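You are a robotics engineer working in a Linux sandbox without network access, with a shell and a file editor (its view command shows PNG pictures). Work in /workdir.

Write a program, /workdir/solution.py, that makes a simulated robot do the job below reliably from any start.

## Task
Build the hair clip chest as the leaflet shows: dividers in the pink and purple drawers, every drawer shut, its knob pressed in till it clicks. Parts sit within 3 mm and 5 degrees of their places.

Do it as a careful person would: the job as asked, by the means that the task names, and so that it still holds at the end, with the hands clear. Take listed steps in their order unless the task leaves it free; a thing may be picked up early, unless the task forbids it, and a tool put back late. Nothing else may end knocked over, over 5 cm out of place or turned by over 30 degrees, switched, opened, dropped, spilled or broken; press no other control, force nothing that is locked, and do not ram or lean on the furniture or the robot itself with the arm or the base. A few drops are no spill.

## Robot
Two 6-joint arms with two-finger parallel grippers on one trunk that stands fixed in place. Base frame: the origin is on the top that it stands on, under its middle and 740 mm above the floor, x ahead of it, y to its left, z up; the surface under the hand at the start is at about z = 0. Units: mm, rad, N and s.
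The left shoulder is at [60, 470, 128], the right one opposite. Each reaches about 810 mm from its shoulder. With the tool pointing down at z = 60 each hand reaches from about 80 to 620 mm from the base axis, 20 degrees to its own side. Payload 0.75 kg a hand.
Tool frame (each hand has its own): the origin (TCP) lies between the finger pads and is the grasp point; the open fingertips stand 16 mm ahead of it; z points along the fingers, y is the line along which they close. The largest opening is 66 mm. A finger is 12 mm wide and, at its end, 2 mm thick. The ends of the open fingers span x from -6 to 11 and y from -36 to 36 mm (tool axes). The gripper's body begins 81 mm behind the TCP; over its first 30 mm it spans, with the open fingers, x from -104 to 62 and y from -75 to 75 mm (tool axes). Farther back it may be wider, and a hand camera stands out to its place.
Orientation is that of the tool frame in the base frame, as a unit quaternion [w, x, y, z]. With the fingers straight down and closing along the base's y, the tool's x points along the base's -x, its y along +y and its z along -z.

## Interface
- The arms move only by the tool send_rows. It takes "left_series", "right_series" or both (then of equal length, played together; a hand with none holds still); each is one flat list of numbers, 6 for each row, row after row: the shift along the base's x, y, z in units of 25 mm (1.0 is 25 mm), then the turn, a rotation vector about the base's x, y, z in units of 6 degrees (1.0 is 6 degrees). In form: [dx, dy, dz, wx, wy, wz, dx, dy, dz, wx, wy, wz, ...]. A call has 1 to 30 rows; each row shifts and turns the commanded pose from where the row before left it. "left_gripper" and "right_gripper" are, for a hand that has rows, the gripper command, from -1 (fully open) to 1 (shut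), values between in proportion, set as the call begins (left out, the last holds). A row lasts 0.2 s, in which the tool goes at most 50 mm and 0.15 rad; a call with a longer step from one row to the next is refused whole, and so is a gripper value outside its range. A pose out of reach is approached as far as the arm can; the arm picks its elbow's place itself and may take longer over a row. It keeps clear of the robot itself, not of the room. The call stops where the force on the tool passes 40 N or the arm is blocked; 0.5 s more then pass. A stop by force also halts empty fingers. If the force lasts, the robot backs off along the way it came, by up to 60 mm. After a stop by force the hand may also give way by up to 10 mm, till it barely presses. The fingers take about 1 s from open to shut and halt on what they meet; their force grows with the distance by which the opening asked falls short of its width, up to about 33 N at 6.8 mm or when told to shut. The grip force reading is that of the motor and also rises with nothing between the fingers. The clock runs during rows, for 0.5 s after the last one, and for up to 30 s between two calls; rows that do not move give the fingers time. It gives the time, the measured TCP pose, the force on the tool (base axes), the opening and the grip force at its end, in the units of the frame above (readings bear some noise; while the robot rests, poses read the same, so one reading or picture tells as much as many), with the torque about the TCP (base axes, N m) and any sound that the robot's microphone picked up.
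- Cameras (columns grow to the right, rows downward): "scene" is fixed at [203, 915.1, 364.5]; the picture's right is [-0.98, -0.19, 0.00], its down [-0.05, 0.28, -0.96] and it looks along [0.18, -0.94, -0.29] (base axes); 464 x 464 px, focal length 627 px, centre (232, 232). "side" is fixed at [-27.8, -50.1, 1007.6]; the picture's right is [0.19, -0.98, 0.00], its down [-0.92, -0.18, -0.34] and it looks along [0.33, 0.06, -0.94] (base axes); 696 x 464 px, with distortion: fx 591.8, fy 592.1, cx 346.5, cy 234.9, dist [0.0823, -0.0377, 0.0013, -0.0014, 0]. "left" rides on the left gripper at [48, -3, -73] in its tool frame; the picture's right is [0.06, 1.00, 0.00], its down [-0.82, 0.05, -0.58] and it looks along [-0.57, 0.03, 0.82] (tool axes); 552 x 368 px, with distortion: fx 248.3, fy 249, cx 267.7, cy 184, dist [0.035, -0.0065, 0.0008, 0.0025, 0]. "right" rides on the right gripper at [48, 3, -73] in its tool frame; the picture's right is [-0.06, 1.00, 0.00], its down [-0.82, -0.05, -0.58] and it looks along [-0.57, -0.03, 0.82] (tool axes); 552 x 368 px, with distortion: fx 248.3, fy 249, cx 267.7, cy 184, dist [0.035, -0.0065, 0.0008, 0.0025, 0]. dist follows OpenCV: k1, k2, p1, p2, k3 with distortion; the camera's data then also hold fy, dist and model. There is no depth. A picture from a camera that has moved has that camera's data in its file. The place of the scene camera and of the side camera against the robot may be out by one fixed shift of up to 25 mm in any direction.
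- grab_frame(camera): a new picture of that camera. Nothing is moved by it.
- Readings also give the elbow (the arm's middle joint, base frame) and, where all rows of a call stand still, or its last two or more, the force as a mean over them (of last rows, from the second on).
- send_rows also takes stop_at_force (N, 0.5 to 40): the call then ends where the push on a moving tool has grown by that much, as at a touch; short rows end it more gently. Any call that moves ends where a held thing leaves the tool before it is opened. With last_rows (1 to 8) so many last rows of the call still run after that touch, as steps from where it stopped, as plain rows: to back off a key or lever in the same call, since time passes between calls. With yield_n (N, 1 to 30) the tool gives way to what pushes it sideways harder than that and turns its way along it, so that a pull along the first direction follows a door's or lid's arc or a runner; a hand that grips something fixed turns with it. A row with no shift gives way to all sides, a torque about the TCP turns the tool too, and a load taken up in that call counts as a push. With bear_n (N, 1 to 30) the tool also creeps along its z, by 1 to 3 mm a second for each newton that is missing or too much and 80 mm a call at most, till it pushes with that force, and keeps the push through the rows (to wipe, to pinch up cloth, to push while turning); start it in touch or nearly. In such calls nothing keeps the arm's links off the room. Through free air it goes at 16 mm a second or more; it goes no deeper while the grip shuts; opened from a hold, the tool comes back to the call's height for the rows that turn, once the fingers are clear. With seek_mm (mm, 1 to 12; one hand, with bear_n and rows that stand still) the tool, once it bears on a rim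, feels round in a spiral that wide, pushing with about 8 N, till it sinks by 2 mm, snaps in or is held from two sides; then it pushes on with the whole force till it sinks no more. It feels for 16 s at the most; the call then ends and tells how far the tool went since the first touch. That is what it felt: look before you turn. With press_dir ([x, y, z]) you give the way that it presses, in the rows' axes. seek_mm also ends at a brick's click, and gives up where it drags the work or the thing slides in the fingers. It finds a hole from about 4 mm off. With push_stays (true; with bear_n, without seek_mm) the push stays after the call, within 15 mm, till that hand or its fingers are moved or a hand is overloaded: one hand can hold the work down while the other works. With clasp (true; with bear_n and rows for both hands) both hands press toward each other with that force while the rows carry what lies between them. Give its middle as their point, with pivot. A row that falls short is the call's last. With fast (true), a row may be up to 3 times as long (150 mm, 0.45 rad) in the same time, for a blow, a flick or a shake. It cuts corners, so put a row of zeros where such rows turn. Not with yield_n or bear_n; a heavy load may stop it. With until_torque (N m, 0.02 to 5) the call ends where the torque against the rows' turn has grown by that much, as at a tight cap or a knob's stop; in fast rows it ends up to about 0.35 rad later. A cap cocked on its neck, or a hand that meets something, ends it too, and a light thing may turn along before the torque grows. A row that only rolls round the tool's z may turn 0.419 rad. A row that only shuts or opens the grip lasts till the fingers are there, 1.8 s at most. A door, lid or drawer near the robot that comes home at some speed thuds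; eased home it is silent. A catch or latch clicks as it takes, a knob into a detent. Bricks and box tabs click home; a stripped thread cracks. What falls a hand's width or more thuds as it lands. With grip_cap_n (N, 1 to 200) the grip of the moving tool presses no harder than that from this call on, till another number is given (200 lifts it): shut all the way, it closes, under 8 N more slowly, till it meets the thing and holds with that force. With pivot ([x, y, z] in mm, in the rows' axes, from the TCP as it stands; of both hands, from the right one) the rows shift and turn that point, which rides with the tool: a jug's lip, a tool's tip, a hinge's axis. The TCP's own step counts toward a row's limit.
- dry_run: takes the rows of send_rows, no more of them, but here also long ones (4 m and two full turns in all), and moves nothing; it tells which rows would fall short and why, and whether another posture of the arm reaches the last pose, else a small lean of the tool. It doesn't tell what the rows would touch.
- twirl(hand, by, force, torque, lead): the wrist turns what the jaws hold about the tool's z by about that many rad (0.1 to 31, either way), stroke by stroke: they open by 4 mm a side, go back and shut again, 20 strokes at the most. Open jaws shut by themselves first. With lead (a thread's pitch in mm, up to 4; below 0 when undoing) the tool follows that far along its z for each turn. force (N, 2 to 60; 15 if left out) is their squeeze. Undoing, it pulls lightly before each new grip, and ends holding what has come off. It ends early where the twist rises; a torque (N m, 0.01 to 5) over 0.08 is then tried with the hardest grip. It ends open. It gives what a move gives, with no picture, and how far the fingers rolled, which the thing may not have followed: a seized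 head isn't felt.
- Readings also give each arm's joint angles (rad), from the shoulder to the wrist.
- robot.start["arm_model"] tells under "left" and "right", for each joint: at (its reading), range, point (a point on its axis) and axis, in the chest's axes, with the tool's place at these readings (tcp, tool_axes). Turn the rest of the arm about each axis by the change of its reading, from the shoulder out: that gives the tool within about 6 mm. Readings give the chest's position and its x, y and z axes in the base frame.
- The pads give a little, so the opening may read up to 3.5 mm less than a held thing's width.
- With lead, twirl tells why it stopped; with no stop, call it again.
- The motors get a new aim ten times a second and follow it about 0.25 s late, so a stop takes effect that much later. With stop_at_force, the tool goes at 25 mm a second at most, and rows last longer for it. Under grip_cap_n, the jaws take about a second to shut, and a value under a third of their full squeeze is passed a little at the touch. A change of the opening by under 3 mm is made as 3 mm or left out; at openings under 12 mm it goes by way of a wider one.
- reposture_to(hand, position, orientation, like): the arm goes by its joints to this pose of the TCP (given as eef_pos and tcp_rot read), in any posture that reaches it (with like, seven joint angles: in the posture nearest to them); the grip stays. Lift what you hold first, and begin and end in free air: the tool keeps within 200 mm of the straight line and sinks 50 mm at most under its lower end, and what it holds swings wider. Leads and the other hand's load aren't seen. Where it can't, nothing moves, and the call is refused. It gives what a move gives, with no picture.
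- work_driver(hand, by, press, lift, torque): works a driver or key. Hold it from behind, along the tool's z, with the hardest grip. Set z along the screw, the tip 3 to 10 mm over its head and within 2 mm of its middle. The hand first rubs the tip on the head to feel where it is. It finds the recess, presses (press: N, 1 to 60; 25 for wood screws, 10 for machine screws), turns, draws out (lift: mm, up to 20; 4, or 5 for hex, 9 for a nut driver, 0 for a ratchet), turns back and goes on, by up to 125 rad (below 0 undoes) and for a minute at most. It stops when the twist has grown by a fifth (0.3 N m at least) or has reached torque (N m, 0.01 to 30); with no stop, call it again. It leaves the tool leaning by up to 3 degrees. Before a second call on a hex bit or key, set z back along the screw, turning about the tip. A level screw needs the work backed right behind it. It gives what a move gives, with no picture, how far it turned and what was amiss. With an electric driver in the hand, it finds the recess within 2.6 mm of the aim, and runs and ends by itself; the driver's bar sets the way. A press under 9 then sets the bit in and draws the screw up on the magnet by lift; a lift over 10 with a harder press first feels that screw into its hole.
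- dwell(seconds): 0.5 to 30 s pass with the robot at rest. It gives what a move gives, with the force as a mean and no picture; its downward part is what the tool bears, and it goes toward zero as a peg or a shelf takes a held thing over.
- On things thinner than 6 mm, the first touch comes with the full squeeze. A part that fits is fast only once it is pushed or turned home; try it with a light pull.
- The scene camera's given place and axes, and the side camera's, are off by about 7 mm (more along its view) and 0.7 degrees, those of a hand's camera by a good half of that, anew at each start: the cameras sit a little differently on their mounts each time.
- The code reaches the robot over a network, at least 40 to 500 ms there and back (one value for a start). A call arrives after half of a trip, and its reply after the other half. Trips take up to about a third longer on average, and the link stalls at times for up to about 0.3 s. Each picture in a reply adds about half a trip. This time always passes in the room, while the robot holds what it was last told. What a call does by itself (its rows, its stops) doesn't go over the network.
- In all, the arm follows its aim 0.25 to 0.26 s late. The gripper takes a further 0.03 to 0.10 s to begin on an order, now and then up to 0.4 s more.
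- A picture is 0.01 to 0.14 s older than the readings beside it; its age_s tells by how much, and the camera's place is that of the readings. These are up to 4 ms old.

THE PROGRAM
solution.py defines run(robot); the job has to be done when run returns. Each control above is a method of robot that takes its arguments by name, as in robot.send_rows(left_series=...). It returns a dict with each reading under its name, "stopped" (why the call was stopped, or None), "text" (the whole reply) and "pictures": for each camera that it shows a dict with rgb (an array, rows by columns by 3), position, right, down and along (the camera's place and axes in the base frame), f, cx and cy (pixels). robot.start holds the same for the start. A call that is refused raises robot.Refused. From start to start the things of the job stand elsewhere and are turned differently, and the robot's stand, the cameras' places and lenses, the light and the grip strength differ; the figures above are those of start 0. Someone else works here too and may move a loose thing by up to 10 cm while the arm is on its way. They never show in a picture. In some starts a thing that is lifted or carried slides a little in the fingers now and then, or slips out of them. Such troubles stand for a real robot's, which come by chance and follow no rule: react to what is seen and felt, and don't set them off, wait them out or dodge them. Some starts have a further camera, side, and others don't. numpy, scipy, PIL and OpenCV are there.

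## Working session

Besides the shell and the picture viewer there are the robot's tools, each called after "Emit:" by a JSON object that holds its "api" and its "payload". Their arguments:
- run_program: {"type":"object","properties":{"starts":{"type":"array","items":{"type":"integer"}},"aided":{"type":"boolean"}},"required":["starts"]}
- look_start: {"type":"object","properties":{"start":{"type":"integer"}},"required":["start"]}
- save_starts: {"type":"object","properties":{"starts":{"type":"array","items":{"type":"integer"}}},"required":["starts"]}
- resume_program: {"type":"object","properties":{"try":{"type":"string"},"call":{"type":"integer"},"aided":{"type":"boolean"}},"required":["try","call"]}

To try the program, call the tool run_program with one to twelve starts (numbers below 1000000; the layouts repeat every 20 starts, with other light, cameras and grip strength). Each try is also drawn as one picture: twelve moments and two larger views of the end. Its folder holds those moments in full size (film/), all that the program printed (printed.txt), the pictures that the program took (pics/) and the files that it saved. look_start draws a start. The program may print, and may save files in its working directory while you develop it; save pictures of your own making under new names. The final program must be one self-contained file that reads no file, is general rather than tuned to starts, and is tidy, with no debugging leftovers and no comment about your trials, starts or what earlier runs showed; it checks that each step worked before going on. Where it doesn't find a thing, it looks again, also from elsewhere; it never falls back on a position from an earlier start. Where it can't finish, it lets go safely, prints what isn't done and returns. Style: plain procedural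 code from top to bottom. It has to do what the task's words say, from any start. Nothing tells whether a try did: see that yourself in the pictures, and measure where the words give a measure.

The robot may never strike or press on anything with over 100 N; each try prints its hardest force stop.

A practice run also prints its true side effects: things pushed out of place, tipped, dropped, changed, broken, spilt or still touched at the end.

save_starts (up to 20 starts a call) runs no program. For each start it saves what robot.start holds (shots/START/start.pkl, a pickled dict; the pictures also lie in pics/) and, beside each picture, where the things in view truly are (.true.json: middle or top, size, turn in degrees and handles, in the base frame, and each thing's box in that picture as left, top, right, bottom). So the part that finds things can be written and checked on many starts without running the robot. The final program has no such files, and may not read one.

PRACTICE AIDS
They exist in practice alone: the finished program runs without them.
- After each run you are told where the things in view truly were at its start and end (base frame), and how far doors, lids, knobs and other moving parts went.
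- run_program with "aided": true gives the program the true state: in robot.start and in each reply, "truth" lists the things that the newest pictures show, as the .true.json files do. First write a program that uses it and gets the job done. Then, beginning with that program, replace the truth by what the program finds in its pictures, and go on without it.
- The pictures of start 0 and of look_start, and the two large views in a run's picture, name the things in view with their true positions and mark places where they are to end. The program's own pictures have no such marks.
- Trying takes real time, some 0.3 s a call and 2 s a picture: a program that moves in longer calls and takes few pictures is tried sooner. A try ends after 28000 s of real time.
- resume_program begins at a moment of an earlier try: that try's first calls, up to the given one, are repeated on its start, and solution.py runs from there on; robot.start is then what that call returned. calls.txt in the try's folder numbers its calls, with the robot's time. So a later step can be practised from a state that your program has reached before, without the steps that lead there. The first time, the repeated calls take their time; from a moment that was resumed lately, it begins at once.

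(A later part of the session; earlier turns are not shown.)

```bash
cd /workdir; cat src/g_steps.py
```

```text
# ---------------------------------------------------------------- the steps of the leaflet

def chest_spot():
    """Where both arms reach the chest, clear of the trays on either side, and the middle of the lane between those."""
    y = where("base")[1, 3]
    spans = [np.array(bounds(parts[name]["kind"], where(name)))[:, 1] for name in known() if name != "base"]
    # The second nearest part on each side counts, so that one false sighting does no harm.
    right = sorted([y - 200] * 2 + [high for _, high in spans if high < y])[-2]
    left = sorted([y + 200] * 2 + [low for low, _ in spans if low > y])[1]
    y = min(max(0, right + 115), left - 133)
    return shift(346 + 0.22 * min(y, 0), y) @ spin(Z, -90 + 0.28 * min(y, 0)), (left + right) / 2


def base_route(hand, G, share):
    """The base's poses on the way to its spot. It makes a share of its turn in the lane, the way that the wrist can."""
    start, (spot, lane) = where("base"), chest_spot()
    ends = [solve(hand, T @ G) for T in (start, spot)]
    turn = 0.0
    if share == 1 and ends[0] is not None and ends[1] is not None:
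        turn = np.degrees(ends[0][5] - ends[1][5]) * jacobian(hand, ends[0])[1][5, 5]
    turn = share * (turn + wrap(heading(spot) - heading(start) - turn))
    stops = [(lane, f) for f in (0, 1 / 3, 2 / 3, 1)] + [(spot[1, 3], 1)]
    route = [shift(spot[0, 3], y, start[2, 3] + 6) @ spin(Z, heading(start) + turn * f) for y, f in stops]
    return [start, shift(z=6) @ start] + route


def plan_base():
    """The hand, the grasp and the share of the turn that take the base toward its spot with least strain."""
    plans = []
    for G, cost in GRIPS["base"][0]:
        for hand in arms if not cramped(where("base") @ G, "base") else ():
            for share in (1, 0.5, 0):
                route = base_route(hand, G, share)
                poses = [T @ G for T in route] + [route[0] @ G @ shift(z=-65), shift(z=70) @ route[-1] @ G]
                plans.append((cost + 3 * (1 - share) + strain(hand, *poses) / 3, hand, G, share))
    best = min(plans, key=lambda plan: plan[0], default=[np.inf])
    if best[0] == np.inf:
        raise Trouble("the base is out of reach")
    return best[1:]


def slide_base(robot, hand, G, share):
    """Takes the base by its middle wall and leads it just over the table."""
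    pick(robot, hand, "base", G, *GRIPS["base"][1:])
    route = base_route(hand, inverse(parts["base"]["pose"]), share)
    table = route[0][2, 3]
    try:
        press(robot, hand, *[holding("base", T) for T in route], pace=12)
        beyond = pose(np.clip(route[-1][:3, 3] - where("base")[:3, 3], -15, 15) * (X + Y)) @ route[-1]
        press(robot, hand, holding("base", route[-1]), holding("base", beyond), pace=5)
        press(robot, hand, holding("base", beyond), shift(z=table - where("base")[2, 3]) @ tool(hand), pace=5)
        log('  base', offset("base", route[-1]), share, hand)
    finally:
        put("base", shift(*where("base")[:2, 3], table) @ spin(Z, heading(where("base"))),
            sigmas(np.array([3, 3, 1]), np.array([0.3, 0.3, 2])))
        set_grip(robot, hand, 40)
        move(robot, hand, shift(z=70) @ tool(hand))
    find(robot, hand, "base")


def place_base(robot):
    """Brings the base to where both arms reach it, with its front toward the robot."""
    find(robot, "left", "base")
    view = look_down(robot, "right", where("base")[:3, 3], 230)
    if view:
        sight(view, "base")
    for _ in range(3):
        spot = chest_spot()[0]
        slide_base(robot, *plan_base())
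        log('  base end', offset("base", spot), where("base")[:3, 3], heading(where("base")))
        if norm(offset("base", spot)) < 14 and abs(wrap(heading(where("base")) - heading(spot))) < 8:
            break
    else:
        raise Trouble("the base does not follow")
    parts["base"]["built"] = True
    # The plinth tells the base from a tier, but its edges are too soft for fine work.
    edges = shape("base")["edges"]
    shape("base")["edges"] = edges[edges[:, 2] > PLINTH + 0.1]


def seat_on(storey):
    """The pose of the tier or top that sits on the storey, in the storey's axes."""
    return shift(z=STOREY + PLINTH * (storey == "base"))


def drawer_place(storey, side):
    """A shut drawer's pose in the axes of its storey."""
    return shift(31.5 * side, -2.0, 3.5 + PLINTH * (storey == "base"))


def put_drawer(robot, colour, storey, side):
    """Slides a drawer in as far as the fingers let it go."""
    hand, rear = "right", (0, 47, 10)

    def at(out, up=0.0):
        return where(storey) @ drawer_place(storey, side) @ shift(0, -out, up)

    name = fetch(robot, hand, colour, at(110), at(30))
    travel(robot, hand, holding(name, at(125, 20)))
    must_see(robot, hand, name, storey)
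    arms[hand]["way_out"] = [holding(name, at(105, 3))]
    move(robot, hand, holding(name, at(105, 3)), holding(name, at(99, 2.5)), pace=8)
    work_in(robot, hand, name, lambda: at(95, 2.5), Y, [storey, name], point=rear)
    # The chest slides easily, so only a picture tells that the drawer has gone in rather than pushed it along.
    press(robot, hand, holding(name, at(90, 2.5)), holding(name, at(83, 2)), pace=5)
    unseen = sight_all(robot, hand, storey, name)
    log('  entered', offset(name, at(95), rear), unseen)
    if unseen or offset(name, at(95), rear)[1] < 5:
        raise Trouble(name + " has not gone in")
    press(robot, hand, *[holding(name, at(out, up)) for out, up in ((83, 2), (30, 2), (28, -0.5))], pace=5)
    log('  slid', offset(name, at(28), rear), turn_of(inverse(at(0)) @ where(name)) * 57.3)
    out = -offset(name, at(0))[1]
    if out > 38:
        raise Trouble(name + " sticks")
    set_grip(robot, hand, 66)
    attach(name, storey, drawer_place(storey, side) @ shift(y=-out), sigmas(np.array([0.4, 2, 0.3]), 0.4))
    arms[hand]["way_out"] = []
    return name


def shut_drawer(robot, name, storey, side):
    """Pushes the drawer home with the fingertips."""
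    hand = "right"
    tip = shift(0, -47, 17) @ spin(Z, 90) @ spin(Y, -25) @ DOWN @ shift(2.3, 0, -15.5)

    def at(out, up=0.0):
        return where(storey) @ drawer_place(storey, side) @ shift(0, -out, up)

    sight_all(robot, hand, storey, name)
    out = -offset(name, at(0))[1]
    move(robot, hand, shift(z=30) @ tool(hand), at(out + 12, 32) @ tip, at(out + 8) @ tip, pace=10)
    set_grip(robot, hand, 24)
    press(robot, hand, at(out + 8) @ tip, at(min(out, 8)) @ tip, at(-2.5) @ tip, at(-2.5) @ tip, pace=4)
    log('  home', step_to(at(0) @ tip, tool(hand)))
    attach(name, storey, drawer_place(storey, side), sigmas(np.array([0.4, 1.5, 0.3]), 0.3))
    above = [(tip @ spin(Y, 25 - lean), lean / 100) for lean in (0, 12, 25)]
    move(robot, hand, at(15) @ tip, at(15, 60) @ easiest(hand, above, at(15, 30))[0], pace=12)
    set_grip(robot, hand, 66)
    must_see(robot, hand, storey, name)
    log('  end', offset(name, at(0)), turn_of(inverse(at(0)) @ where(name)) * 57.3)
    if offset(name, at(0))[1] < -2:
        raise Trouble(name + " is not shut")


def put_divider(robot, drawer, storey):
    """Leads a divider between the drawer's ribs and lets it slide down."""
    hand = "left"

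    def at(z, forward=0):
        return where(drawer) @ shift(0, DIVIDER_PLACE[1, 3] - forward, z)

    name = fetch(robot, hand, "divider", at(12))
    travel(robot, hand, holding(name, at(52, 36)))
    must_see(robot, hand, storey, drawer, name)
    arms[hand]["way_out"] = [holding(name, at(48))]
    move(robot, hand, holding(name, at(48)), holding(name, at(38)), pace=6)
    work_in(robot, hand, name, lambda: at(DRAWER_HEIGHT), -Z, [storey, drawer, name], push=4.5)
    work_in(robot, hand, name, lambda: at(RIB_HEIGHT), -Z, [storey, drawer, name], depth=3)
    # The fingertips stay above the storey's walls, as they would wedge between those when they open.
    for _ in range(4):
        rise = (where(storey) @ seat_on(storey))[2, 3] + 2.5 - carry(tool(hand), FINGER_LINES.reshape(-1, 3))[:, 2].min()
        log('  rise', rise)
        if abs(rise) < 2:
            break
        press(robot, hand, tool(hand), shift(z=rise) @ tool(hand))
    sight_all(robot, hand, storey, drawer, name)
    log('  in', offset(name, at(0)))
    if abs(offset(name, at(0))[1]) > 4 or offset(name, at(RIB_HEIGHT))[2] > -2:
        raise Trouble(name + " has missed its slot")
    set_grip(robot, hand, 53)
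    attach(name, drawer, DIVIDER_PLACE, sigmas(np.array([0.7, 0.7, 3]), 1))
    arms[hand]["way_out"] = []
    return name


def divider_rise(robot, name, drawer, storey):
    """How high the divider stands over the drawer's floor, as seen from above; infinite if it does not show."""
    set_grip(robot, "left", 62)
    view = look(robot, "left")
    if not (sight(view, storey) and sight(view, drawer)):
        raise Trouble(drawer + " is not where it was")
    attach(name, drawer, DIVIDER_PLACE, sigmas(np.array([0.2, 0.2, 4]), 0.7))
    seen = sight(view, name, (0,))
    log('  end', seen, offset(name, where(drawer) @ DIVIDER_PLACE), turn_of(inverse(where(drawer)) @ where(name)) * 57.3)
    return offset(name, where(drawer) @ DIVIDER_PLACE)[2] if seen else np.inf


def seat_divider(robot, name, drawer, storey):
    """Checks that the divider stands on the drawer's floor, and presses it down if not."""
    hand = "left"
    above = shift(z=where(drawer)[2, 3] + 71 - tool(hand)[2, 3]) @ tool(hand)
    move(robot, hand, above, pace=8)
    if divider_rise(robot, name, drawer, storey) > 2:
        tip = above.copy()
        tip[:3, 3] = carry(where(drawer) @ DIVIDER_PLACE, (0, 0, 28)) - tip[:3, :3] @ (3, 0, 15.5)
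        set_grip(robot, hand, 16)
        move(robot, hand, shift(z=20) @ tip, pace=8)
        press(robot, hand, shift(z=20) @ tip, shift(z=-5) @ tip, pace=3)
        touch = tool(hand)[2, 3] - tip[2, 3]
        log('  touch', touch)
        move(robot, hand, above, pace=8)
        if divider_rise(robot, name, drawer, storey) > 3 and touch > 5.5:
            raise Trouble(name + " does not stand in its slot")
    attach(name, drawer, DIVIDER_PLACE, sigmas(0.4, 0.7))


def watch_seam(robot, storey):
    """Brings the right hand's camera to where it sees the storey's front and side, and what comes down on it."""
    hand, seat = "right", where(storey) @ seat_on(storey)
    stands = [seat @ shift(z=5) @ spin(Z, 180 - bearing) @ spin(Y, -60) @ DOWN @ pose(-PAD) @ shift(18, 0, -170)
              for bearing in (55, 48, 62, 69, 76, 41)]
    stand = stands[int(np.argmin([strain(hand, T, T @ shift(z=-50)) + 0.03 * k for k, T in enumerate(stands)]))]
    set_grip(robot, hand, 66)
    travel(robot, hand, stand @ shift(z=-50))
    arms[hand]["way_out"] = [stand @ shift(z=-50)]
    move(robot, hand, stand)
    must_see(robot, hand, storey)


def gap_under(name, storey):
    """How high the highest corner of a tier or the top stands over its seat."""
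    return max(offset(name, where(storey) @ seat_on(storey), (x, y, 0))[2] for x in (-64, 64) for y in (-46, 46))


def put_on(robot, kind, storey):
    """Presses a tier or the top onto the pegs of the storey below, while the other hand's camera watches."""
    hand = "left"

    def at(z):
        return where(storey) @ seat_on(storey) @ shift(z=z)

    name = fetch(robot, hand, kind, at(0))
    watch_seam(robot, storey)
    travel(robot, hand, holding(name, at(30)))
    must_see(robot, hand, name)
    must_see(robot, "right", storey, name)
    arms[hand]["way_out"] = [holding(name, at(22))]
    move(robot, hand, holding(name, at(22)), holding(name, at(11)), pace=6)
    work_in(robot, hand, name, lambda: at(6), -Z, [storey, name], eye="right", push=3, depth=3, force=14)
    bear(robot, hand, arms[hand]["q"], -8 * Z, -18 * Z)
    bear(robot, hand, arms[hand]["q"], -18 * Z, -2 * Z)
    sight_all(robot, "right", storey, name)
    log('  home', offset(name, at(0)), turn_of(inverse(at(0)) @ where(name)) * 57.3, gap_under(name, storey))
    if gap_under(name, storey) > 2.5:
        raise Trouble(name + " does not go down")
    set_grip(robot, hand, 30)
    attach(name, storey, seat_on(storey), sigmas(0.3, 0.25))
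    arms[hand]["way_out"] = []
    return name


def check_on(robot, name, storey):
    """Lifts the hand away and checks that the tier or the top stays on the storey."""
    move(robot, "left", shift(z=where(name)[2, 3] + 90 - tool("left")[2, 3]) @ tool("left"), pace=10)
    must_see(robot, "right", storey, name)
    log('  end', offset(name, where(storey) @ seat_on(storey)), gap_under(name, storey))
    if gap_under(name, storey) > 2.5:
        raise Trouble(name + " does not sit on " + storey)
    move(robot, "right", tool("right") @ shift(z=-50))
    arms["right"]["way_out"] = []


def hold_down(robot):
    """Sets the right hand's fingertips on the front of the top and leans on it, so that the chest stands firm."""
    hand = "right"
    if arms[hand]["leaning"] is not None:
        return

    def at(z):
        return where("top") @ shift(0, -24, 10 + z) @ spin(Z, 90) @ spin(X, 25) @ spin(Y, 15) @ DOWN @ shift(2.3, 0, -15.5)

    park(robot, "left")
    set_grip(robot, hand, 66)
    travel(robot, hand, at(45))
    must_see(robot, hand, "top")
    set_grip(robot, hand, 0)
    move(robot, hand, at(6), pace=8)
    press(robot, hand, at(6), at(-3))
    push = -20 * Z - 3 * where("top")[:3, 1]
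    bear(robot, hand, arms[hand]["q"], push / 6, push)
    arms[hand]["leaning"] = push
    log('  held', step_to(at(0), tool(hand)))


# Where the pin's tip is wiped to, about the hole as it is seen. Along x, the line of sight, that is least certain.
WIPES = ((0, 0), (-4, 0), (0, 0), (4, 0), (4, 2), (0, 2), (-4, 2), (-4, -2), (0, -2), (4, -2), (0, 0), (0, 0))


def hole(drawer, out):
    """The pose of a knob whose pin's tip is so far before the drawer's hole."""
    return where(drawer) @ shift(0, -47 - out, HOLE_HEIGHT) @ spin(X, 90) @ spin(Z, -70) @ shift(z=-0.7)


def ajar(drawer, storey):
    """How far the drawer stands out of its shut place."""
    return max(0.0, -offset(drawer, where(storey))[1] - 1.5)


def clicked():
    return any("snap" in sound or "click" in sound for sound in sounds)


def pin_depth(name, drawer):
    return -offset(name, hole(drawer, 0))[2]


def lead_pin(robot, name, drawer, storey):
    """Sets the pin on the hole and wipes it about till it sinks in. A drawer that is ajar shuts on the way."""
    hand = "left"
    for _ in range(3):
        sight_all(robot, hand, storey, drawer, name)
        along, out = line_up(robot, hand, name, hole(drawer, 0), -Z, (0, 0)), ajar(drawer, storey)
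        press(robot, hand, tool(hand), along(out + 1.5))
        loosen([drawer], sigmas(np.array([0, 0.5 + out / 4, 0]), 0))
        parts[drawer]["pose"] = where(drawer) @ shift(y=out)
        mouth, step = hole(drawer, 0), np.zeros(3)
        inward = -mouth[:3, 2]
        bear(robot, hand, arms[hand]["q"], 0 * inward, 5 * inward)
        for target in WIPES:
            log('  wipe', offset(name, mouth), target)
            if pin_depth(name, drawer) > 1.2 and not clicked():
                wipe(robot, hand, -unit(step), 8 * inward)
                log('  sunk', offset(name, mouth))
            if pin_depth(name, drawer) > 2.2 or clicked():
                return
            step = mouth[:3, :2] @ (target - offset(name, mouth)[:2])
            wipe(robot, hand, step, 5 * inward + 2 * unit(step))
        bear(robot, hand, arms[hand]["q"], 5 * inward, 0 * inward)
        press(robot, hand, tool(hand), along(out - 4.5), pace=3)
    raise Trouble(name + " does not find its hole")


def press_home(robot, inward, most):
    """Presses ever harder along a line, with so many N at most, till the knob clicks."""
    hand, start, force = "left", tool("left"), 4
    q = arms[hand]["q"]
    while force < most and not clicked():
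        gone = (tool(hand)[:3, 3] - start[:3, 3]) @ inward
        log('  push', force, gone)
        q = readings_for(hand, line(hand, true_joints(hand), [pose(inward * np.clip(gone + 1, 0, 3)) @ start], 50)[-1])
        bear(robot, hand, q, force * inward, (force + 4) * inward)
        force += 4
    log('  pushed', force, clicked())
    bear(robot, hand, q, force * inward, inward)


def beside(drawer, storey):
    """The shift that takes something before the drawer out to the chest's left."""
    return pose(where(storey)[:3, 0] * -(135 + offset(drawer, where(storey))[0]))


def insert_knob(robot, drawer, storey):
    """Brings a knob before the drawer from the side, presses it in and lets go."""
    hand = "left"
    name = fetch(robot, hand, "knob", hole(drawer, 0))
    hold_down(robot)
    before = holding(name, hole(drawer, 18))
    travel(robot, hand, beside(drawer, storey) @ before)
    arms[hand]["way_out"] = [before, beside(drawer, storey) @ before]
    move(robot, hand, before)
    if drawer in sight_all(robot, hand, storey, drawer, name):
        raise Trouble(drawer + " is not where it was")
    move(robot, hand, holding(name, hole(drawer, 5)), pace=6)
    sounds.clear()
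    lead_pin(robot, name, drawer, storey)
    press_home(robot, -hole(drawer, 0)[:3, 2], 20)
    if not clicked():
        sight_all(robot, hand, storey, drawer, name)
        log('  unclicked', pin_depth(name, drawer))
        if pin_depth(name, drawer) < 1.8:
            raise Trouble(name + " is not in its hole")
    attach(name, drawer, inverse(where(drawer)) @ hole(drawer, -4.9), sigmas(np.array([0.5, 0.5, 1.5]), 1))
    back = tool(hand) @ shift(z=-28)
    arms[hand]["way_out"] = [back, beside(drawer, storey) @ back]
    set_grip(robot, hand, 30)
    return name


def put_knob(robot, drawer, storey):
    """Fits the drawer's knob, and presses it with the fingertips if it has not clicked or the drawer has crept out."""
    hand = "left"
    name = next((name for name, part in parts.items() if part["kind"] == "knob" and part["carrier"] == drawer), None)
    if not held(hand):
        hold_down(robot)
    if name:
        back = where(name) @ parts[name]["grasp"] @ shift(z=-28)
        set_grip(robot, hand, 30)
        travel(robot, hand, beside(drawer, storey) @ back)
        arms[hand]["way_out"] = [back, beside(drawer, storey) @ back]
    else:
        name = insert_knob(robot, drawer, storey)
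    back, aside = arms[hand]["way_out"]
    move(robot, hand, back, pace=10)
    loosen([drawer, name], sigmas(np.array([0, 1.5, 0]), 0))
    if name in sight_all(robot, hand, storey, name) and not clicked():
        lose(name)
        raise Trouble(name + " has fallen out")
    out = ajar(drawer, storey)
    log('  end', offset(name, where(storey)), out)
    if out > 1.5 or not clicked():
        tip, inward = where(name) @ parts[name]["grasp"], -hole(drawer, 0)[:3, 2]
        tip[:3, 3] = carry(where(name), (0, 0, 20.2)) - tip[:3, :3] @ (6, 0, 15.5)
        near = pose(-5 * inward) @ tip
        set_grip(robot, hand, 0)
        move(robot, hand, near, pace=8)
        press(robot, hand, near, pose((out + 3) * inward) @ tip, pace=4)
        press_home(robot, inward, 28)
        press(robot, hand, tool(hand), near, back, pace=4)
    if not clicked():
        raise Trouble(name + " does not click")
    move(robot, hand, aside)
    arms[hand]["way_out"] = []


# ---------------------------------------------------------------- the job

def attempt(robot, step, *arguments):
    """Carries a step out, trying again after trouble."""
    for tries_left in (4, 3, 2, 1, 0):
        try:
            return step(robot, *arguments)
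        except (Trouble, robot.Refused) as trouble:
            print("Trouble:", trouble)
            log('TROUBLE', trouble)
            recover(robot, afresh=tries_left in (3, 1))
            if not tries_left:
                raise


def build(robot, to_do):
    """Goes through the leaflet, striking each finished stage off the list."""
    attempt(robot, survey, SURVEY_ROWS[:1])
    attempt(robot, place_base)
    storey, drawers = "base", []
    for colour in DRAWERS:
        pair = []
        for side in (-1, 1):
            pair.append(attempt(robot, put_drawer, colour, storey, side))
            attempt(robot, shut_drawer, pair[-1], storey, side)
        to_do.pop(0)
        if colour != "green":
            for drawer in pair:
                attempt(robot, seat_divider, attempt(robot, put_divider, drawer, storey), drawer, storey)
            to_do.pop(0)
        drawers += [(drawer, storey) for drawer in reversed(pair)]
        below, storey = storey, attempt(robot, put_on, "top" if colour == "pink" else "tier", storey)
        attempt(robot, check_on, storey, below)
        to_do.pop(0)
    for drawer, storey in drawers:
        attempt(robot, put_knob, drawer, storey)
    to_do.pop(0)


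def clear_hands(robot):
    for hand in arms:
        if held(hand):
            set_down(robot, hand)
    for hand in arms:
        park(robot, hand)


def run(robot):
    for state in (arms, parts, belief, strays, maybe_tipped, shapes, sounds):
        state.clear()
    set_up_arms(robot.start)
    set_up_filter(robot.start)
    to_do = ["purple drawers", "their dividers", "first tier", "green drawers", "second tier", "pink drawers",
             "their dividers", "top", "knobs"]
    try:
        for hand in arms:
            take_command(robot, hand)
        build(robot, to_do)
    except (Trouble, robot.Refused):
        print("Not done:", ", ".join(to_do))
    try:
        attempt(robot, clear_hands)
    except (Trouble, robot.Refused):
        print("The hands could not be cleared.")
```

```bash
cd /workdir; cat src/e_filter.py
```

```text
# ---------------------------------------------------------------- the filter
# Per arm it keeps 24 numbers: joint offsets, flex under weight, a local joint error, the camera's mount.
# Per part it keeps a pose: in the base frame, or in the tool's axes while a hand holds the part.

parts = {}
belief = {}
strays = {}
maybe_tipped = set()
GOOD_FIT = dict(base=0.5, tier=0.5, top=0.55, purple=0.55, green=0.55, pink=0.55, divider=0.45, knob=0.45)
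# How far a part may be off its rest if it has come down on a tray's rim or on another part.
ASKEW = np.diag([0, 0, 6, 0.12, 0.12, 0]) ** 2


def sigmas(along, turn):
    """A covariance from standard deviations along the axes (mm) and about them (degrees)."""
    return np.diag(np.r_[along * np.ones(3), np.radians(turn) * np.ones(3)] ** 2)


def set_up_filter(start):
    for kind, count in COUNTS.items():
        for k in range(count):
            name = kind if count == 1 else "%s %d" % (kind, k + 1)
            parts[name] = dict(kind=kind, slot=48 + 6 * len(parts), pose=np.eye(4), hand=None, carrier=None,
                               lost=True, racked=False, built=False)
    belief["P"] = np.zeros((48 + 6 * len(parts),) * 2)
    for k, (hand, arm) in enumerate(arms.items()):
        picture = start["pictures"][hand]
        balance_colours(hand, picture)
        arm["slot"] = 24 * k
        block = np.diag(np.r_[[0.04] * 6, [0.0, 0.002, 0.003, 0.02, 0.02, 0.0], [LOCAL_ERROR] * 6, np.zeros(6)] ** 2)
        block[18:, 18:] = find_mount(hand, picture, start)
        belief["P"][24 * k:24 * k + 24, 24 * k:24 * k + 24] = block


def put(name, T, spread, hand=None):
    """Sets a part's pose anew."""
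    part, P = parts[name], belief["P"]
    own = slice(part["slot"], part["slot"] + 6)
    P[own], P[:, own] = 0, 0
    P[own, own] = spread
    part.update(pose=T, hand=hand, lost=False)


def loosen(names, spread):
    """Allows that the parts have moved as one, by spread in the axes of the first."""
    G = np.zeros((len(belief["P"]), 6))
    for name in names:
        G[parts[name]["slot"]:parts[name]["slot"] + 6] = adjoint(inverse(where(name)) @ where(names[0]))
    belief["P"] += G @ spread @ G.T


def distrust(hand, angle):
    """Allows that each joint of the arm is off by about this angle more."""
    offsets = arms[hand]["slot"] + np.arange(6)
    belief["P"][offsets, offsets] += angle ** 2


def attach(name, carrier, place, spread):
    """Sets a part down at a place in the axes of another, and counts it to the chest."""
    put(name, where(carrier) @ place, spread)
    P, A = belief["P"], adjoint(inverse(place))
    own, other = (slice(parts[n]["slot"], parts[n]["slot"] + 6) for n in (name, carrier))
    P[own] = A @ P[other]
    P[:, own] = P[:, other] @ A.T
    P[own, own] += spread
    parts[name].update(built=True, carrier=carrier)


def respin(name, side):
    """Counts a symmetric part as turned to another of its like sides."""
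    part, P, A = parts[name], belief["P"], adjoint(inverse(side))
    own = slice(part["slot"], part["slot"] + 6)
    P[own] = A @ P[own]
    P[:, own] = P[:, own] @ A.T
    part["pose"] = part["pose"] @ side


def where(name):
    part = parts[name]
    return tool(part["hand"]) @ part["pose"] if part["hand"] else part["pose"]


def camera(hand):
    return tool(hand) @ arms[hand]["mount"]


def arm_rows(hand, T, with_mount):
    """How the filter's numbers move a frame at T that rides on the hand, in that frame's axes."""
    arm = arms[hand]
    at, J = jacobian(hand, true_joints(hand))
    J = adjoint(inverse(T) @ at) @ J
    G = np.zeros((6, len(belief["P"])))
    G[:, arm["slot"]:arm["slot"] + 18] = np.c_[J, J * weight_torque(hand, arm["q"]), J]
    if with_mount:
        G[:, arm["slot"] + 18:arm["slot"] + 24] = adjoint(inverse(T) @ at @ arm["mount"])
    return G


def expect(hand, name):
    """The part's pose in the camera's axes, and how the filter's numbers move it."""
    part, T = parts[name], where(name)
    G = -arm_rows(hand, T, True)
    G[:, part["slot"]:part["slot"] + 6] = np.eye(6)
    if part["hand"]:
        G += arm_rows(part["hand"], T, False)
    return inverse(camera(hand)) @ T, G


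def absorb(hand, name, fit):
    """Corrects the filter by a fit of the part in the hand's picture."""
    P, A = belief["P"], fit["rows"]
    noise = np.eye(6) + A @ sigmas(0.08, 0.06) @ A.T
    done = np.zeros(len(P))
    for _ in range(3):
        T, G = expect(hand, name)
        H = A @ G
        gain = np.linalg.solve(H @ P @ H.T + noise, H @ P).T
        step = gain @ (fit["miss"] - A @ step_to(fit["pose"], T) + H @ done) - done
        done += step
        for arm in arms.values():
            own = step[arm["slot"]:arm["slot"] + 24]
            arm.update(offset=arm["offset"] + own[:6], flex=arm["flex"] + own[6:12], local=arm["local"] + own[12:18],
                       mount=nudge(arm["mount"], own[18:]))
        for part in parts.values():
            part["pose"] = nudge(part["pose"], step[part["slot"]:part["slot"] + 6])
    P -= gain @ H @ P
    belief["P"] = (P + P.T) / 2


def surprise(hand, name, fit, extra=0):
    """The squared distance, in standard deviations, between a fit and what the filter expected."""
    T, G = expect(hand, name)
    A = fit["rows"]
    miss = fit["miss"] - A @ step_to(fit["pose"], T)
    return miss @ np.linalg.solve(np.eye(6) + A @ (G @ belief["P"] @ G.T + sigmas(0.12, 0.1) + extra) @ A.T, miss)


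def age_arms():
    """Forgets the local joint errors as the arms move on."""
    P = belief["P"]
    for hand, arm in arms.items():
        own, kept = slice(arm["slot"] + 12, arm["slot"] + 18), local_share(hand, arm["q"])
        P[own] *= kept
        P[:, own] *= kept
        P[own, own] += np.eye(6) * (1 - kept ** 2) * LOCAL_ERROR ** 2
        arm.update(local=arm["local"] * kept, looked=arm["q"])


def look(robot, hand):
    picture = robot.grab_frame(camera=hand)["pictures"][hand]
    age_arms()
    return make_view(hand, picture)


def blockers_of(hand, name, T):
    """The other known parts that may hide a part at T from the hand's camera, in the camera's axes."""
    to_camera = inverse(camera(hand))
    found = [("rack", T)] if parts[name]["racked"] else []
    for other, part in parts.items():
        if other != name and not part["lost"]:
            place = to_camera @ where(other)
            share = np.clip(place[:3, 3] @ T[:3, 3] / (T[:3, 3] @ T[:3, 3]), 0, 1)
            if norm(place[:3, 3] - share * T[:3, 3]) < 160:
                found.append((part["kind"], place))
    return found


def measure(view, name, extra=0):
    """Fits a known part where the filter expects it, give or take extra. Returns the fit, or None."""
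    hand = view["hand"]
    T, G = expect(hand, name)
    spread = 2 * G @ belief["P"] @ G.T + sigmas(0.3, 0.3) + extra
    return fit_part(view, parts[name]["kind"], T, spread, blockers_of(hand, name, T))


def upright(T, spread):
    """A spread given in the base's axes, in those of T."""
    A = np.kron(np.eye(2), T[:3, :3].T)
    return A @ spread @ A.T


def play(name, slack):
    """The spread of a part that has moved by about slack: between the pads, in its seat or on the table."""
    part = parts[name]
    if part["hand"]:
        A = adjoint(inverse(part["pose"]) @ pose(PAD))
        return A @ sigmas(np.array([0.6, 0.1, 0.6]) * slack, np.array([0.6, 2.0, 0.3]) * slack) @ A.T
    if part["built"] and COLOUR[part["kind"]] != "wood":
        return sigmas(slack * (Y if part["kind"] in DRAWERS else Z), 0)
    return upright(where(name), sigmas(slack * (X + Y), 0.6 * slack * Z))


def moves_with(name):
    """The part and those that go along when it moves."""
    whole = parts[name]["built"] and COLOUR[parts[name]["kind"]] == "wood"
    return [name] + [other for other, part in parts.items()
                     if other != name and part["built"] and (whole or part["carrier"] == name)]


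def sight(view, name, slacks=(0, 3, 9)):
    """Measures a part and corrects the filter, allowing that it moved if it must have. Tells whether it showed."""
    hand, part = view["hand"], parts[name]
    slides = part["built"] and part["kind"] in DRAWERS
    own = sigmas(0.35, 0.3) + play(name, 10 * slides)
    surely_there = part["built"] or (part["hand"] is not None and part["kind"] != "knob")
    best, merit = None, GOOD_FIT[part["kind"]] - 0.08 * surely_there
    for slack in slacks:
        fit = measure(view, name, play(name, slack))
        note(view, name, slack, fit)
        shows = fit and fit["support"] > (3 if part["kind"] == "knob" else 8)
        if shows and surprise(hand, name, fit, own + play(name, slack + 1)) < 30:
            doubt = (0.2 if part["built"] else 0.12) * (surprise(hand, name, fit, own) > 30)
            if fit["quality"] - doubt > merit:
                best, merit = fit, fit["quality"] - doubt
        if merit > GOOD_FIT[part["kind"]] + 0.1 and (slack or not slides):
            break
    if best and surprise(hand, name, best) > 22:
        loosen([name], sigmas(0.35, 0.3))
        slack = next((slack for slack in (0.5, 1, 2, 4, 8) if surprise(hand, name, best, play(name, slack)) < 15), 16)
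        loosen(moves_with(name), play(name, 2 * slack))
        log('    moved', name, slack)
    if best:
        absorb(hand, name, best)
    return best is not None


# ---------------------------------------------------------------- finding parts

def known():
    return [name for name, part in parts.items() if not part["lost"] and not part["hand"]]


def loose(kind):
    return [name for name in known() if parts[name]["kind"] == kind and not parts[name]["built"]]


def lost(kind):
    return [name for name, part in parts.items() if part["kind"] == kind and part["lost"]]


def lose(name):
    """Counts a part as lost, and keeps in mind where it was last."""
    strays[parts[name]["kind"]] = where(name)[:3, 3] * (X + Y)
    put(name, where(name), sigmas(3, 3))
    parts[name].update(lost=True, built=False, carrier=None)


def suspect(kind):
    """Has drawers, tiers or the top looked for also askew, and drawers tipped over, from now on."""
    if kind in (*DRAWERS, "tier", "top"):
        maybe_tipped.add(kind)


def bounds(kind, T):
    """The least and the greatest corner of the box round a part at T."""
    form = shape(kind)
    middle, half = carry(T, (form["low"] + form["high"]) / 2), np.abs(T[:3, :3]) @ (form["high"] - form["low"]) / 2
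    return middle - half, middle + half


def taken(eye, point):
    """Whether a known part stands at the point, or a part of the chest hides it from the eye."""
    for name in known():
        form, into = shape(parts[name]["kind"]), inverse(where(name))
        box, p = np.c_[form["low"] - 5, form["high"] + 5].reshape(1, 6), carry(into, [point])
        if inside(box, p)[0] or (parts[name]["built"] and hidden(box, carry(into, eye), p)[0]):
            return True
    return False


def guesses(view, kind, rest, count):
    """Poses, from the rest pose shifted and turned on the table, where the picture has the part's colour and outline."""
    rng = np.random.default_rng(0)
    tint = colour_mask(view, "ridge" if kind == "divider" else COLOUR[kind])
    rows, columns = np.nonzero(tint > 0.7)
    if len(rows) < 12:
        return []
    low, high = bounds("tier", shift(z=PLINTH) @ rest) if kind == "base" else bounds(kind, rest)
    high[2] -= dict(base=0, top=28).get(kind, 0)
    level_seen = high[2] if kind == "divider" else (low[2] + high[2]) / 2
    eye, some = camera(view["hand"]), rng.integers(len(rows), size=15000)
    d = rays(view, np.c_[columns[some], rows[some]]) @ eye[:3, :3].T
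    spots = eye[:3, 3] + d * ((level_seen - eye[2, 3]) / np.minimum(d[:, 2], -1e-3))[:, None]
    spots = spots[(spots[:, 0] > 70) & (spots[:, 0] < 545) & (np.abs(spots[:, 1]) < 600)]
    if not len(spots):
        return []
    yaws = rng.uniform(0, np.pi, len(spots))
    ring = np.array([(x, y) for x in (-1, -0.5, 0, 0.5, 1) for y in (-1, -0.5, 0, 0.5, 1) if max(abs(x), abs(y)) == 1])
    soft = blur(np.where(view["free"], tint, 0.4), 1.0 if kind in ("divider", "knob") else 2.0)

    def tint_at(flat, z):
        x = spots[:, :1] + np.outer(np.cos(yaws), flat[:, 0]) - np.outer(np.sin(yaws), flat[:, 1])
        y = spots[:, 1:2] + np.outer(np.sin(yaws), flat[:, 0]) + np.outer(np.cos(yaws), flat[:, 1])
        points = carry(inverse(eye), np.stack([x, y, 0 * x + z], -1))
        return np.where(in_view(view, points), sample(soft, project(view, points)), 0.4)

    half = (high - low)[:2] / 2
    within, around = ring * np.maximum(half - 4, 0), ring * (half + 6)
    score = (tint_at(within, high[2]) + tint_at(within, level_seen)).mean(1) / 2
    outside = np.minimum(tint_at(around, high[2]), tint_at(around, low[2]))
    score -= outside.max(1) if kind == "divider" else outside.mean(1)
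    if kind == "knob":
        flips = range(0, 360, 30 if abs(rest[2, 2]) < 0.9 else 360)
    else:
        flips = (0,) if kind in ("top", "divider") else (0, 180)
    found = []
    while len(found) < count * len(flips) and score.max() > 0.25:
        k = score.argmax()
        if not taken(eye[:3, 3], spots[k] - 2 * Z):
            centred = shift(*-(low + high)[:2] / 2, -level_seen) @ rest
            found += [pose(spots[k]) @ spin(Z, np.degrees(yaws[k]) + flip) @ centred for flip in flips]
        close = np.linalg.norm(spots - spots[k], axis=1) < max(14, 0.6 * half.min())
        score[close & ((np.abs(np.sin(yaws - yaws[k])) < 0.5) | (kind == "knob"))] = -1
    return found


def merit_of(fit):
    """The edges that a fit explains, less those that it misses."""
    return fit["support"] * (1 - 0.8 * (1 / fit["quality"] - 1)) if fit and fit["quality"] > 0.1 else -np.inf


def try_guess(view, name, T):
    """Fits a lost part near the guess T, which holds in the picture but leaves the distance and the tilt open."""
    put(name, T, np.zeros((6, 6)))
    parts[name].update(lost=True, racked=parts[name]["kind"] in ("divider", "knob") and T[2, 2] > 0.9)
    seen, G = expect(view["hand"], name)
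    doubt = np.diag(upright(inverse(T), G @ belief["P"] @ G.T))
    ray = np.r_[(T[:3, 3] - camera(view["hand"])[:3, 3]), 0, 0, 0]
    spread = sigmas(np.array([3, 3, 1]), np.array([0, 0, 8])) + np.diag(np.r_[0, 0, 0, doubt[3:5] + 2e-5, 0])
    spread += np.outer(ray, ray) * (doubt[2] + 4) / ray[2] ** 2 + ASKEW * (parts[name]["kind"] in maybe_tipped)
    return fit_part(view, parts[name]["kind"], seen, upright(T, spread), blockers_of(view["hand"], name, seen))


def second_guesses(view, name, T):
    """Where a first fit from the guess T has the part, set back on its rest along the line of sight; also front to back."""
    fit, eye = try_guess(view, name, T), camera(view["hand"])
    if not fit or fit["quality"] < 0.45:
        return []
    if parts[name]["kind"] in ("divider", "knob"):
        return [T]
    seen = eye @ fit["pose"]
    ray = seen[:3, 3] - eye[:3, 3]
    middle = eye[:3, 3] + ray * (T[2, 3] - eye[2, 3]) / ray[2]
    T = pose(middle) @ spin(Z, heading(seen @ inverse(T))) @ pose(turn=turn_of(T))
    return [T] if parts[name]["kind"] == "top" else [T, T @ spin(Z, 180)]


def discover(view, kinds):
    """Enters the lost parts of these kinds, which share a colour, that the picture shows well."""
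    hand, tries = view["hand"], []
    for kind in kinds:
        missing = lost(kind)
        # The top has the outline of the base and of a tier, so it has to show clearly while the base is loose.
        least = 0.78 if kind == "divider" or (kind == "top" and not parts["base"]["built"]) else 0.62
        for rest in RESTS[kind] + TIPPED_RESTS * (kind in DRAWERS and kind in maybe_tipped) if missing else []:
            first = guesses(view, kind, rest, len(missing) + 2 + 2 * (kind in ("base", "top", "divider")))
            for T in [T for guess in first for T in second_guesses(view, missing[0], guess)]:
                fit = try_guess(view, missing[0], T)
                whole = fit and in_view(view, carry(fit["pose"], shape(kind)["edges"][:, :3])).mean() > 0.7
                if whole and fit["quality"] > least:
                    tries.append((merit_of(fit), kind, T, fit, parts[missing[0]]["racked"]))
    for merit, kind, T, fit, racked in sorted(tries, key=lambda entry: -entry[0]):
        place = camera(hand) @ fit["pose"]
        middle = np.mean(bounds(kind, place), axis=0)
        # Till a tier has shown how high things stand, one may pass for a base that has sunk into the table.
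        sunk = kind == "base" and not loose("tier") and place[2, 3] < -7
        if lost(kind) and merit > 2 and not sunk and not taken(camera(hand)[:3, 3], np.r_[middle[:2], min(middle[2], 30)]):
            name = lost(kind)[0]
            height = 0.5 if kind == "base" else 3 if parts["base"]["built"] and not racked else 1.5
            spread = sigmas(np.array([40, 40, height]), np.array([0.2, 0.2, 30])) + ASKEW * (kind in maybe_tipped)
            put(name, T, upright(T, spread))
            # While the arms are still being measured, a very clear drawer overrules what was found before.
            if kind in DRAWERS and fit["quality"] > 0.85 and not parts["base"]["built"] and surprise(hand, name, fit) > 30:
                distrust(hand, 0.03)
            parts[name].update(racked=racked, lost=surprise(hand, name, fit) > 30)
            note(view, name, -1, fit)
            if not parts[name]["lost"]:
                absorb(hand, name, fit)


def share_in_view(view, name):
    return in_view(view, carry(expect(view["hand"], name)[0], shape(parts[name]["kind"])["edges"][:, :3])).mean()


def take_stock(view):
    """Measures the known large parts that a picture shows clearly, the best first, and looks in it for the lost parts."""
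    fits = {name: measure(view, name) for name in known() if parts[name]["kind"] not in ("divider", "knob")
            and not parts[name]["built"] and share_in_view(view, name) > 0.7}
    for name in sorted(filter(fits.get, fits), key=lambda name: -fits[name]["quality"]):
        fit = measure(view, name)
        note(view, name, 0, fit)
        if fit and fit["quality"] > 0.8 and surprise(view["hand"], name, fit) < 22:
            absorb(view["hand"], name, fit)
    for kinds in (["purple"], ["green"], ["pink"], ["base", "tier", "top"], ["divider"], ["knob"]):
        discover(view, kinds)
```

```bash
cd /workdir; cat dev/headmap.py; echo ------; cat dev/knobmap.py; echo -----; cat dev/x3.py; echo -----; cat dev/dbg.py; echo ----; cat dev/lib.py; ls runs | tail -40
```

```text
src=open('/workdir/dev/knobmap.py').read()
exec(src[:src.index("rest=shift")])
import time
put('knob 6',shift(300,200,10),sigmas(1,1))
t=time.time();P=knob_places('knob 6');print(len(P),'%.1fs'%(time.time()-t),[(int(p[0,3]),int(p[1,3]),int(np.degrees(np.arctan2(p[1,2],p[0,2])))) for p in P])
for h in arms: print(h,[next(((int(T[1,3]),int(np.degrees(np.arctan2(T[1,2],T[0,2])))) for T in P if within_reach(h,'knob 6',T@G)),None) for G,_ in SPARE_KNOB_GRASPS])
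knob_places=lambda n:P
def tryit(T):
    put('knob 6',T,sigmas(1,1));h,g=plan_knob_shift('knob 6')
    return h[0]+str([k for k,(G,_) in enumerate(SPARE_KNOB_GRASPS) if G is g[0]][0]) if h else '--'
for p in [(225,-12,0),(250,30,0),(262,-20,0),(320,240,4),(200,-120,0)]:
    print(p,tryit(shift(*p)@shift(z=20.2)@spin(Y,180)),'|',*[tryit(shift(*p)@spin(Z,a)@shift(z=7.5)@spin(Y,-90)) for a in range(0,360,30)],flush=True)
------
import os,sys
os.environ['OMP_NUM_THREADS']=os.environ['OPENBLAS_NUM_THREADS']='1'
exec(open('/workdir/dev/lib.py').read())
log=note=lambda *a:None
reset(pickle.load(open('/workdir/shots/195/start.pkl','rb')))
def chest(T):
    put('base',T,sigmas(1,1));parts['base']['built']=True
    st='base';k=0
    for col,nx in zip(DRAWERS,('tier 1','tier 2','top')):
        for i,side in enumerate((-1,1)):
            d='%s %d'%(col,i+1);attach(d,st,drawer_place(st,side),sigmas(1,1))
            if k<5: k+=1;attach('knob %d'%k,d,inverse(where(d))@hole(d,-4.9),sigmas(1,1))
        attach(nx,st,seat_on(st),sigmas(1,1));st=nx
chest(eval(sys.argv[1]))
rest=shift(z=7.5) @ spin(Y, -90) @ spin(Z, 180)
for x,y,turn in eval(sys.argv[2]):
    row=''
    for a in range(-63,64,7):
        put('knob 6',where('base')@shift(x,y)@spin(Z,turn+a)@rest,sigmas(1,1))
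        r='G' if choose_grasp(['left'],'knob 6',GRIPS['knob'][0],hole('pink 1',0))[1] is not None else '.'
        if r=='.' and choose_grasp(arms,'knob 6',SPARE_KNOB_GRIP[0],spare_place('knob'))[0]: r='s'
        row+=r
    P=where('base')@shift(x,y)@spin(Z,turn)@rest
    down=''
    for h in arms:
        down+=' '+''.join('o' if not cramped(P@G,'knob 6') and solve(h,P@G) is not None else '-' for G,_ in SPARE_KNOB_GRIP[0])
    print((x,y,turn),P[:2,3].round(),row,down,flush=True)
-----
RESUME=('042_start95',32)
UNTIL=None
class Halt(BaseException): pass
_attempt,_run,_take=attempt,run,take_command
DONE=[];STEP=[0]
def attempt(robot,step,*a):
    k=STEP[0];STEP[0]+=1
    if k<len(DONE): return DONE[k]
    r=_attempt(robot,step,*a);DONE.append(r)
    log('== %d %s %s at call %d t=%.0f cpu=%.0f'%(k,step.__name__,r,robot.n,robot.t,time.process_time()))
    pickle.dump(dict(arms=arms,parts=parts,belief=belief,strays=strays,n=robot.n,done=DONE),open('cp_%d.pk'%k,'wb'))
    if k==UNTIL: raise Halt
    return r
def run(robot):
    try:
        if robot.start['t']>1:
            path='/workdir/runs/%s/cp_%d.pk'%RESUME
            robot=resume(robot,path);DONE.extend(pickle.load(open(path,'rb'))['done'])
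            try: build(robot,list(range(9)))
            except (Trouble,robot.Refused) as e: print('Not done',e)
            attempt(robot,clear_hands)
        else: _run(Proxy(robot))
    except Halt: pass
-----
import pickle,time,sys
np.set_printoptions(precision=2,suppress=True,linewidth=200)
def bright(a):
    a=a.astype(float); return np.clip(255*(a/np.percentile(a,99.5))**0.8,0,255).astype(np.uint8)
def draw(view,fits,k=1.5,mask=True):
    im=cv2.resize(bright(view['rgb'][:,:,::-1]),None,fx=k,fy=k,interpolation=cv2.INTER_CUBIC)
    if mask:
        for c in cv2.findContours((~view['free']).astype(np.uint8),cv2.RETR_LIST,cv2.CHAIN_APPROX_SIMPLE)[0]: cv2.polylines(im,[(c*k).astype(np.int32)],True,(255,255,0))
    for f in fits:
        if not f: continue
        for u,m in zip(f['pixels'],f['matched']): cv2.circle(im,tuple(np.round(((u+.5)*k-.5)*8).astype(int)),8,(0,255,0) if m>.4 else (0,0,255),-1,cv2.LINE_AA,3)
        cv2.putText(im,'%s %.2f'%(f['kind'][:3],f['quality']),tuple((f['pixels'].mean(0)*k-(30,0)).astype(int)),0,.45,(255,0,0),1,cv2.LINE_AA)
    return im
def sheet(ims,cols=2,path='/workdir/v/a.jpg'):
    ims=list(ims)+[ims[0]*0]*(-len(ims)%cols);cv2.imwrite(path,np.vstack([np.hstack(ims[i:i+cols]) for i in range(0,len(ims),cols)]))
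def kind_of(n):
    for k in('base','tier','top','divider','purple','green','pink','knob'):
        if k in n: return k
def truth_pose(t): return shift(t['centre'][0],t['centre'][1],t['foot_top_z'][0])@spin(Z,t['yaw'])
def reset(s):
    arms.clear();parts.clear();belief.clear();set_up_arms(s);set_up_filter(s)

LOGF=[]
def log(*a):
    if not LOGF: LOGF.append(open('out.txt','w'))
    print(*a,file=LOGF[0],flush=True)
def snap(view,fits,name):
    cv2.imwrite(name+'.jpg',draw(view,fits))
def keep(view,name):
    pickle.dump(dict(pic={k:view[k] for k in('rgb','f','fy','cx','cy','dist','hand')},arms=arms,parts=parts,belief=belief),open(name+'.pkl','wb'))
def see_all(robot,h,name,kinds=('base','tier','purple','green','pink')):
    v=look(robot,h);F=[];msg=''
    share=lambda n:in_view(v,carry(expect(h,n)[0],shape(parts[n]['kind'])['edges'][:,:3])).mean()
    for n in sorted(parts,key=lambda n:-share(n)):
        T=expect(h,n)[0]
        if share(n)<.35 or T[2,3]>380 or parts[n]['kind'] not in kinds: continue
        f=measure(v,n);F.append(f)
        if f:
            msg+=' %s %.2f (%.1f)'%(n,f['quality'],norm(carry(f['pose'],(0,0,20))-carry(T,(0,0,20))))
            if f['quality']>.6: absorb(h,n,f)
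    log(name,h,msg);snap(v,F,name);keep(v,name);return v
def from_truth(s):
    c={}
    for t in sorted(s['truth'],key=lambda t:(round(t['centre'][0]/60),t['centre'][1])):
        k=kind_of(t['name']);c[k]=c.get(k,0)+1
        put(k+('' if k in('base','top') else str(c[k])),truth_pose(t),sigmas(np.array([7,7,.5]),np.array([.2,.2,2])),k)
NOTE=dict(view=None,fits={},n=0,save=True)
def note(view,name,slack,fit):
    if view is not NOTE['view']:
        NOTE.update(view=view,fits={},n=getattr(NOTE.get('robot'),'n',NOTE['n']+1))
        if NOTE['save']: keep(view,'%04d'%NOTE['n'])
    NOTE['fits'][name]=fit
    h=view['hand']
    log('    [%d %s] %s s%g'%(NOTE['n'],h[0],name,slack),'none' if not fit else 'q%.2f n%d chi%.0f'%(fit['quality'],fit['support'],surprise(h,name,fit)),step_to(expect(h,name)[0],fit['pose'])*[1,1,1,57,57,57] if fit else '')
    if NOTE['save']: cv2.imwrite('%04d.jpg'%NOTE['n'],draw(view,NOTE['fits'].values()))
class Proxy:
    def __init__(s,r,n=0): s.r=r;s.n=n;s.start=r.start;s.Refused=r.Refused;NOTE['robot']=s;s.last=r.start;s.t=0
    def __getattr__(s,k):
        def f(**a):
            s.n+=1;x=getattr(s.r,k)(**a);s.last=x;s.t=x.get('t',s.t)
            if x.get('truth'): s.truth=x['truth']
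            if x['stopped']: log('  STOP',s.n,x['stopped'])
            for l in x['text'].split('\n'):
                if l and k!='grab_frame' and not l.startswith(('t:','left_','right_','chest ','left joints allow','right joints allow','stops so far','stopped in')): log('  TEXT',s.n,l)
            return x
        return f
def checkpoint(robot,tag):
    log('== %s at call %d t=%.0f cpu=%.0f'%(tag,robot.n,robot.t,time.process_time()))
    pickle.dump(dict(arms=arms,parts=parts,belief=belief,strays=strays,n=robot.n),open('cp_%s.pk'%tag,'wb'))
def resume(robot,path):
    d=pickle.load(open(path,'rb'))
    for a,k in((arms,'arms'),(parts,'parts'),(belief,'belief')): a.clear();a.update(d[k])
    strays.update(d.get('strays',{}))
    for p in parts.values(): p.setdefault('carrier',None)
    if parts['base']['built']: shape('base')['edges']=shape('base')['edges'][shape('base')['edges'][:,2]>PLINTH+.1]
    return Proxy(robot,d['n'])
----
import glob
for _f in sorted(glob.glob('/workdir/src/[a-y]_*.py'))+['/workdir/dev/dbg.py']: exec(compile(open(_f).read().replace('quality=matched.sum() / edge["size"].sum())','quality=matched.sum() / edge["size"].sum(), kind=kind, pixels=pixels, matched=matched / edge["size"])'),_f,'exec'))
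def restore(path):
    d=pickle.load(open(path,'rb'))
    for a,k in((arms,'arms'),(parts,'parts'),(belief,'belief')): a.clear();a.update(d[k])
    return make_view(d['pic']['hand'],d['pic'])
071_start231
071_start232
071_start233
071_start234
074_start191
074_start211
074_start235
074_start236
074_start237
074_start238
074_start239
074_start240
074_start241
074_start242
074_start243
074_start244
075_start245
075_start246
075_start247
075_start248
075_start249
075_start250
075_start251
075_start252
075_start253
075_start254
075_start255
075_start256
076_start255
076_start257
076_start258
076_start259
076_start260
076_start261
076_start262
076_start263
076_start264
076_start265
076_start266
076_start269
```

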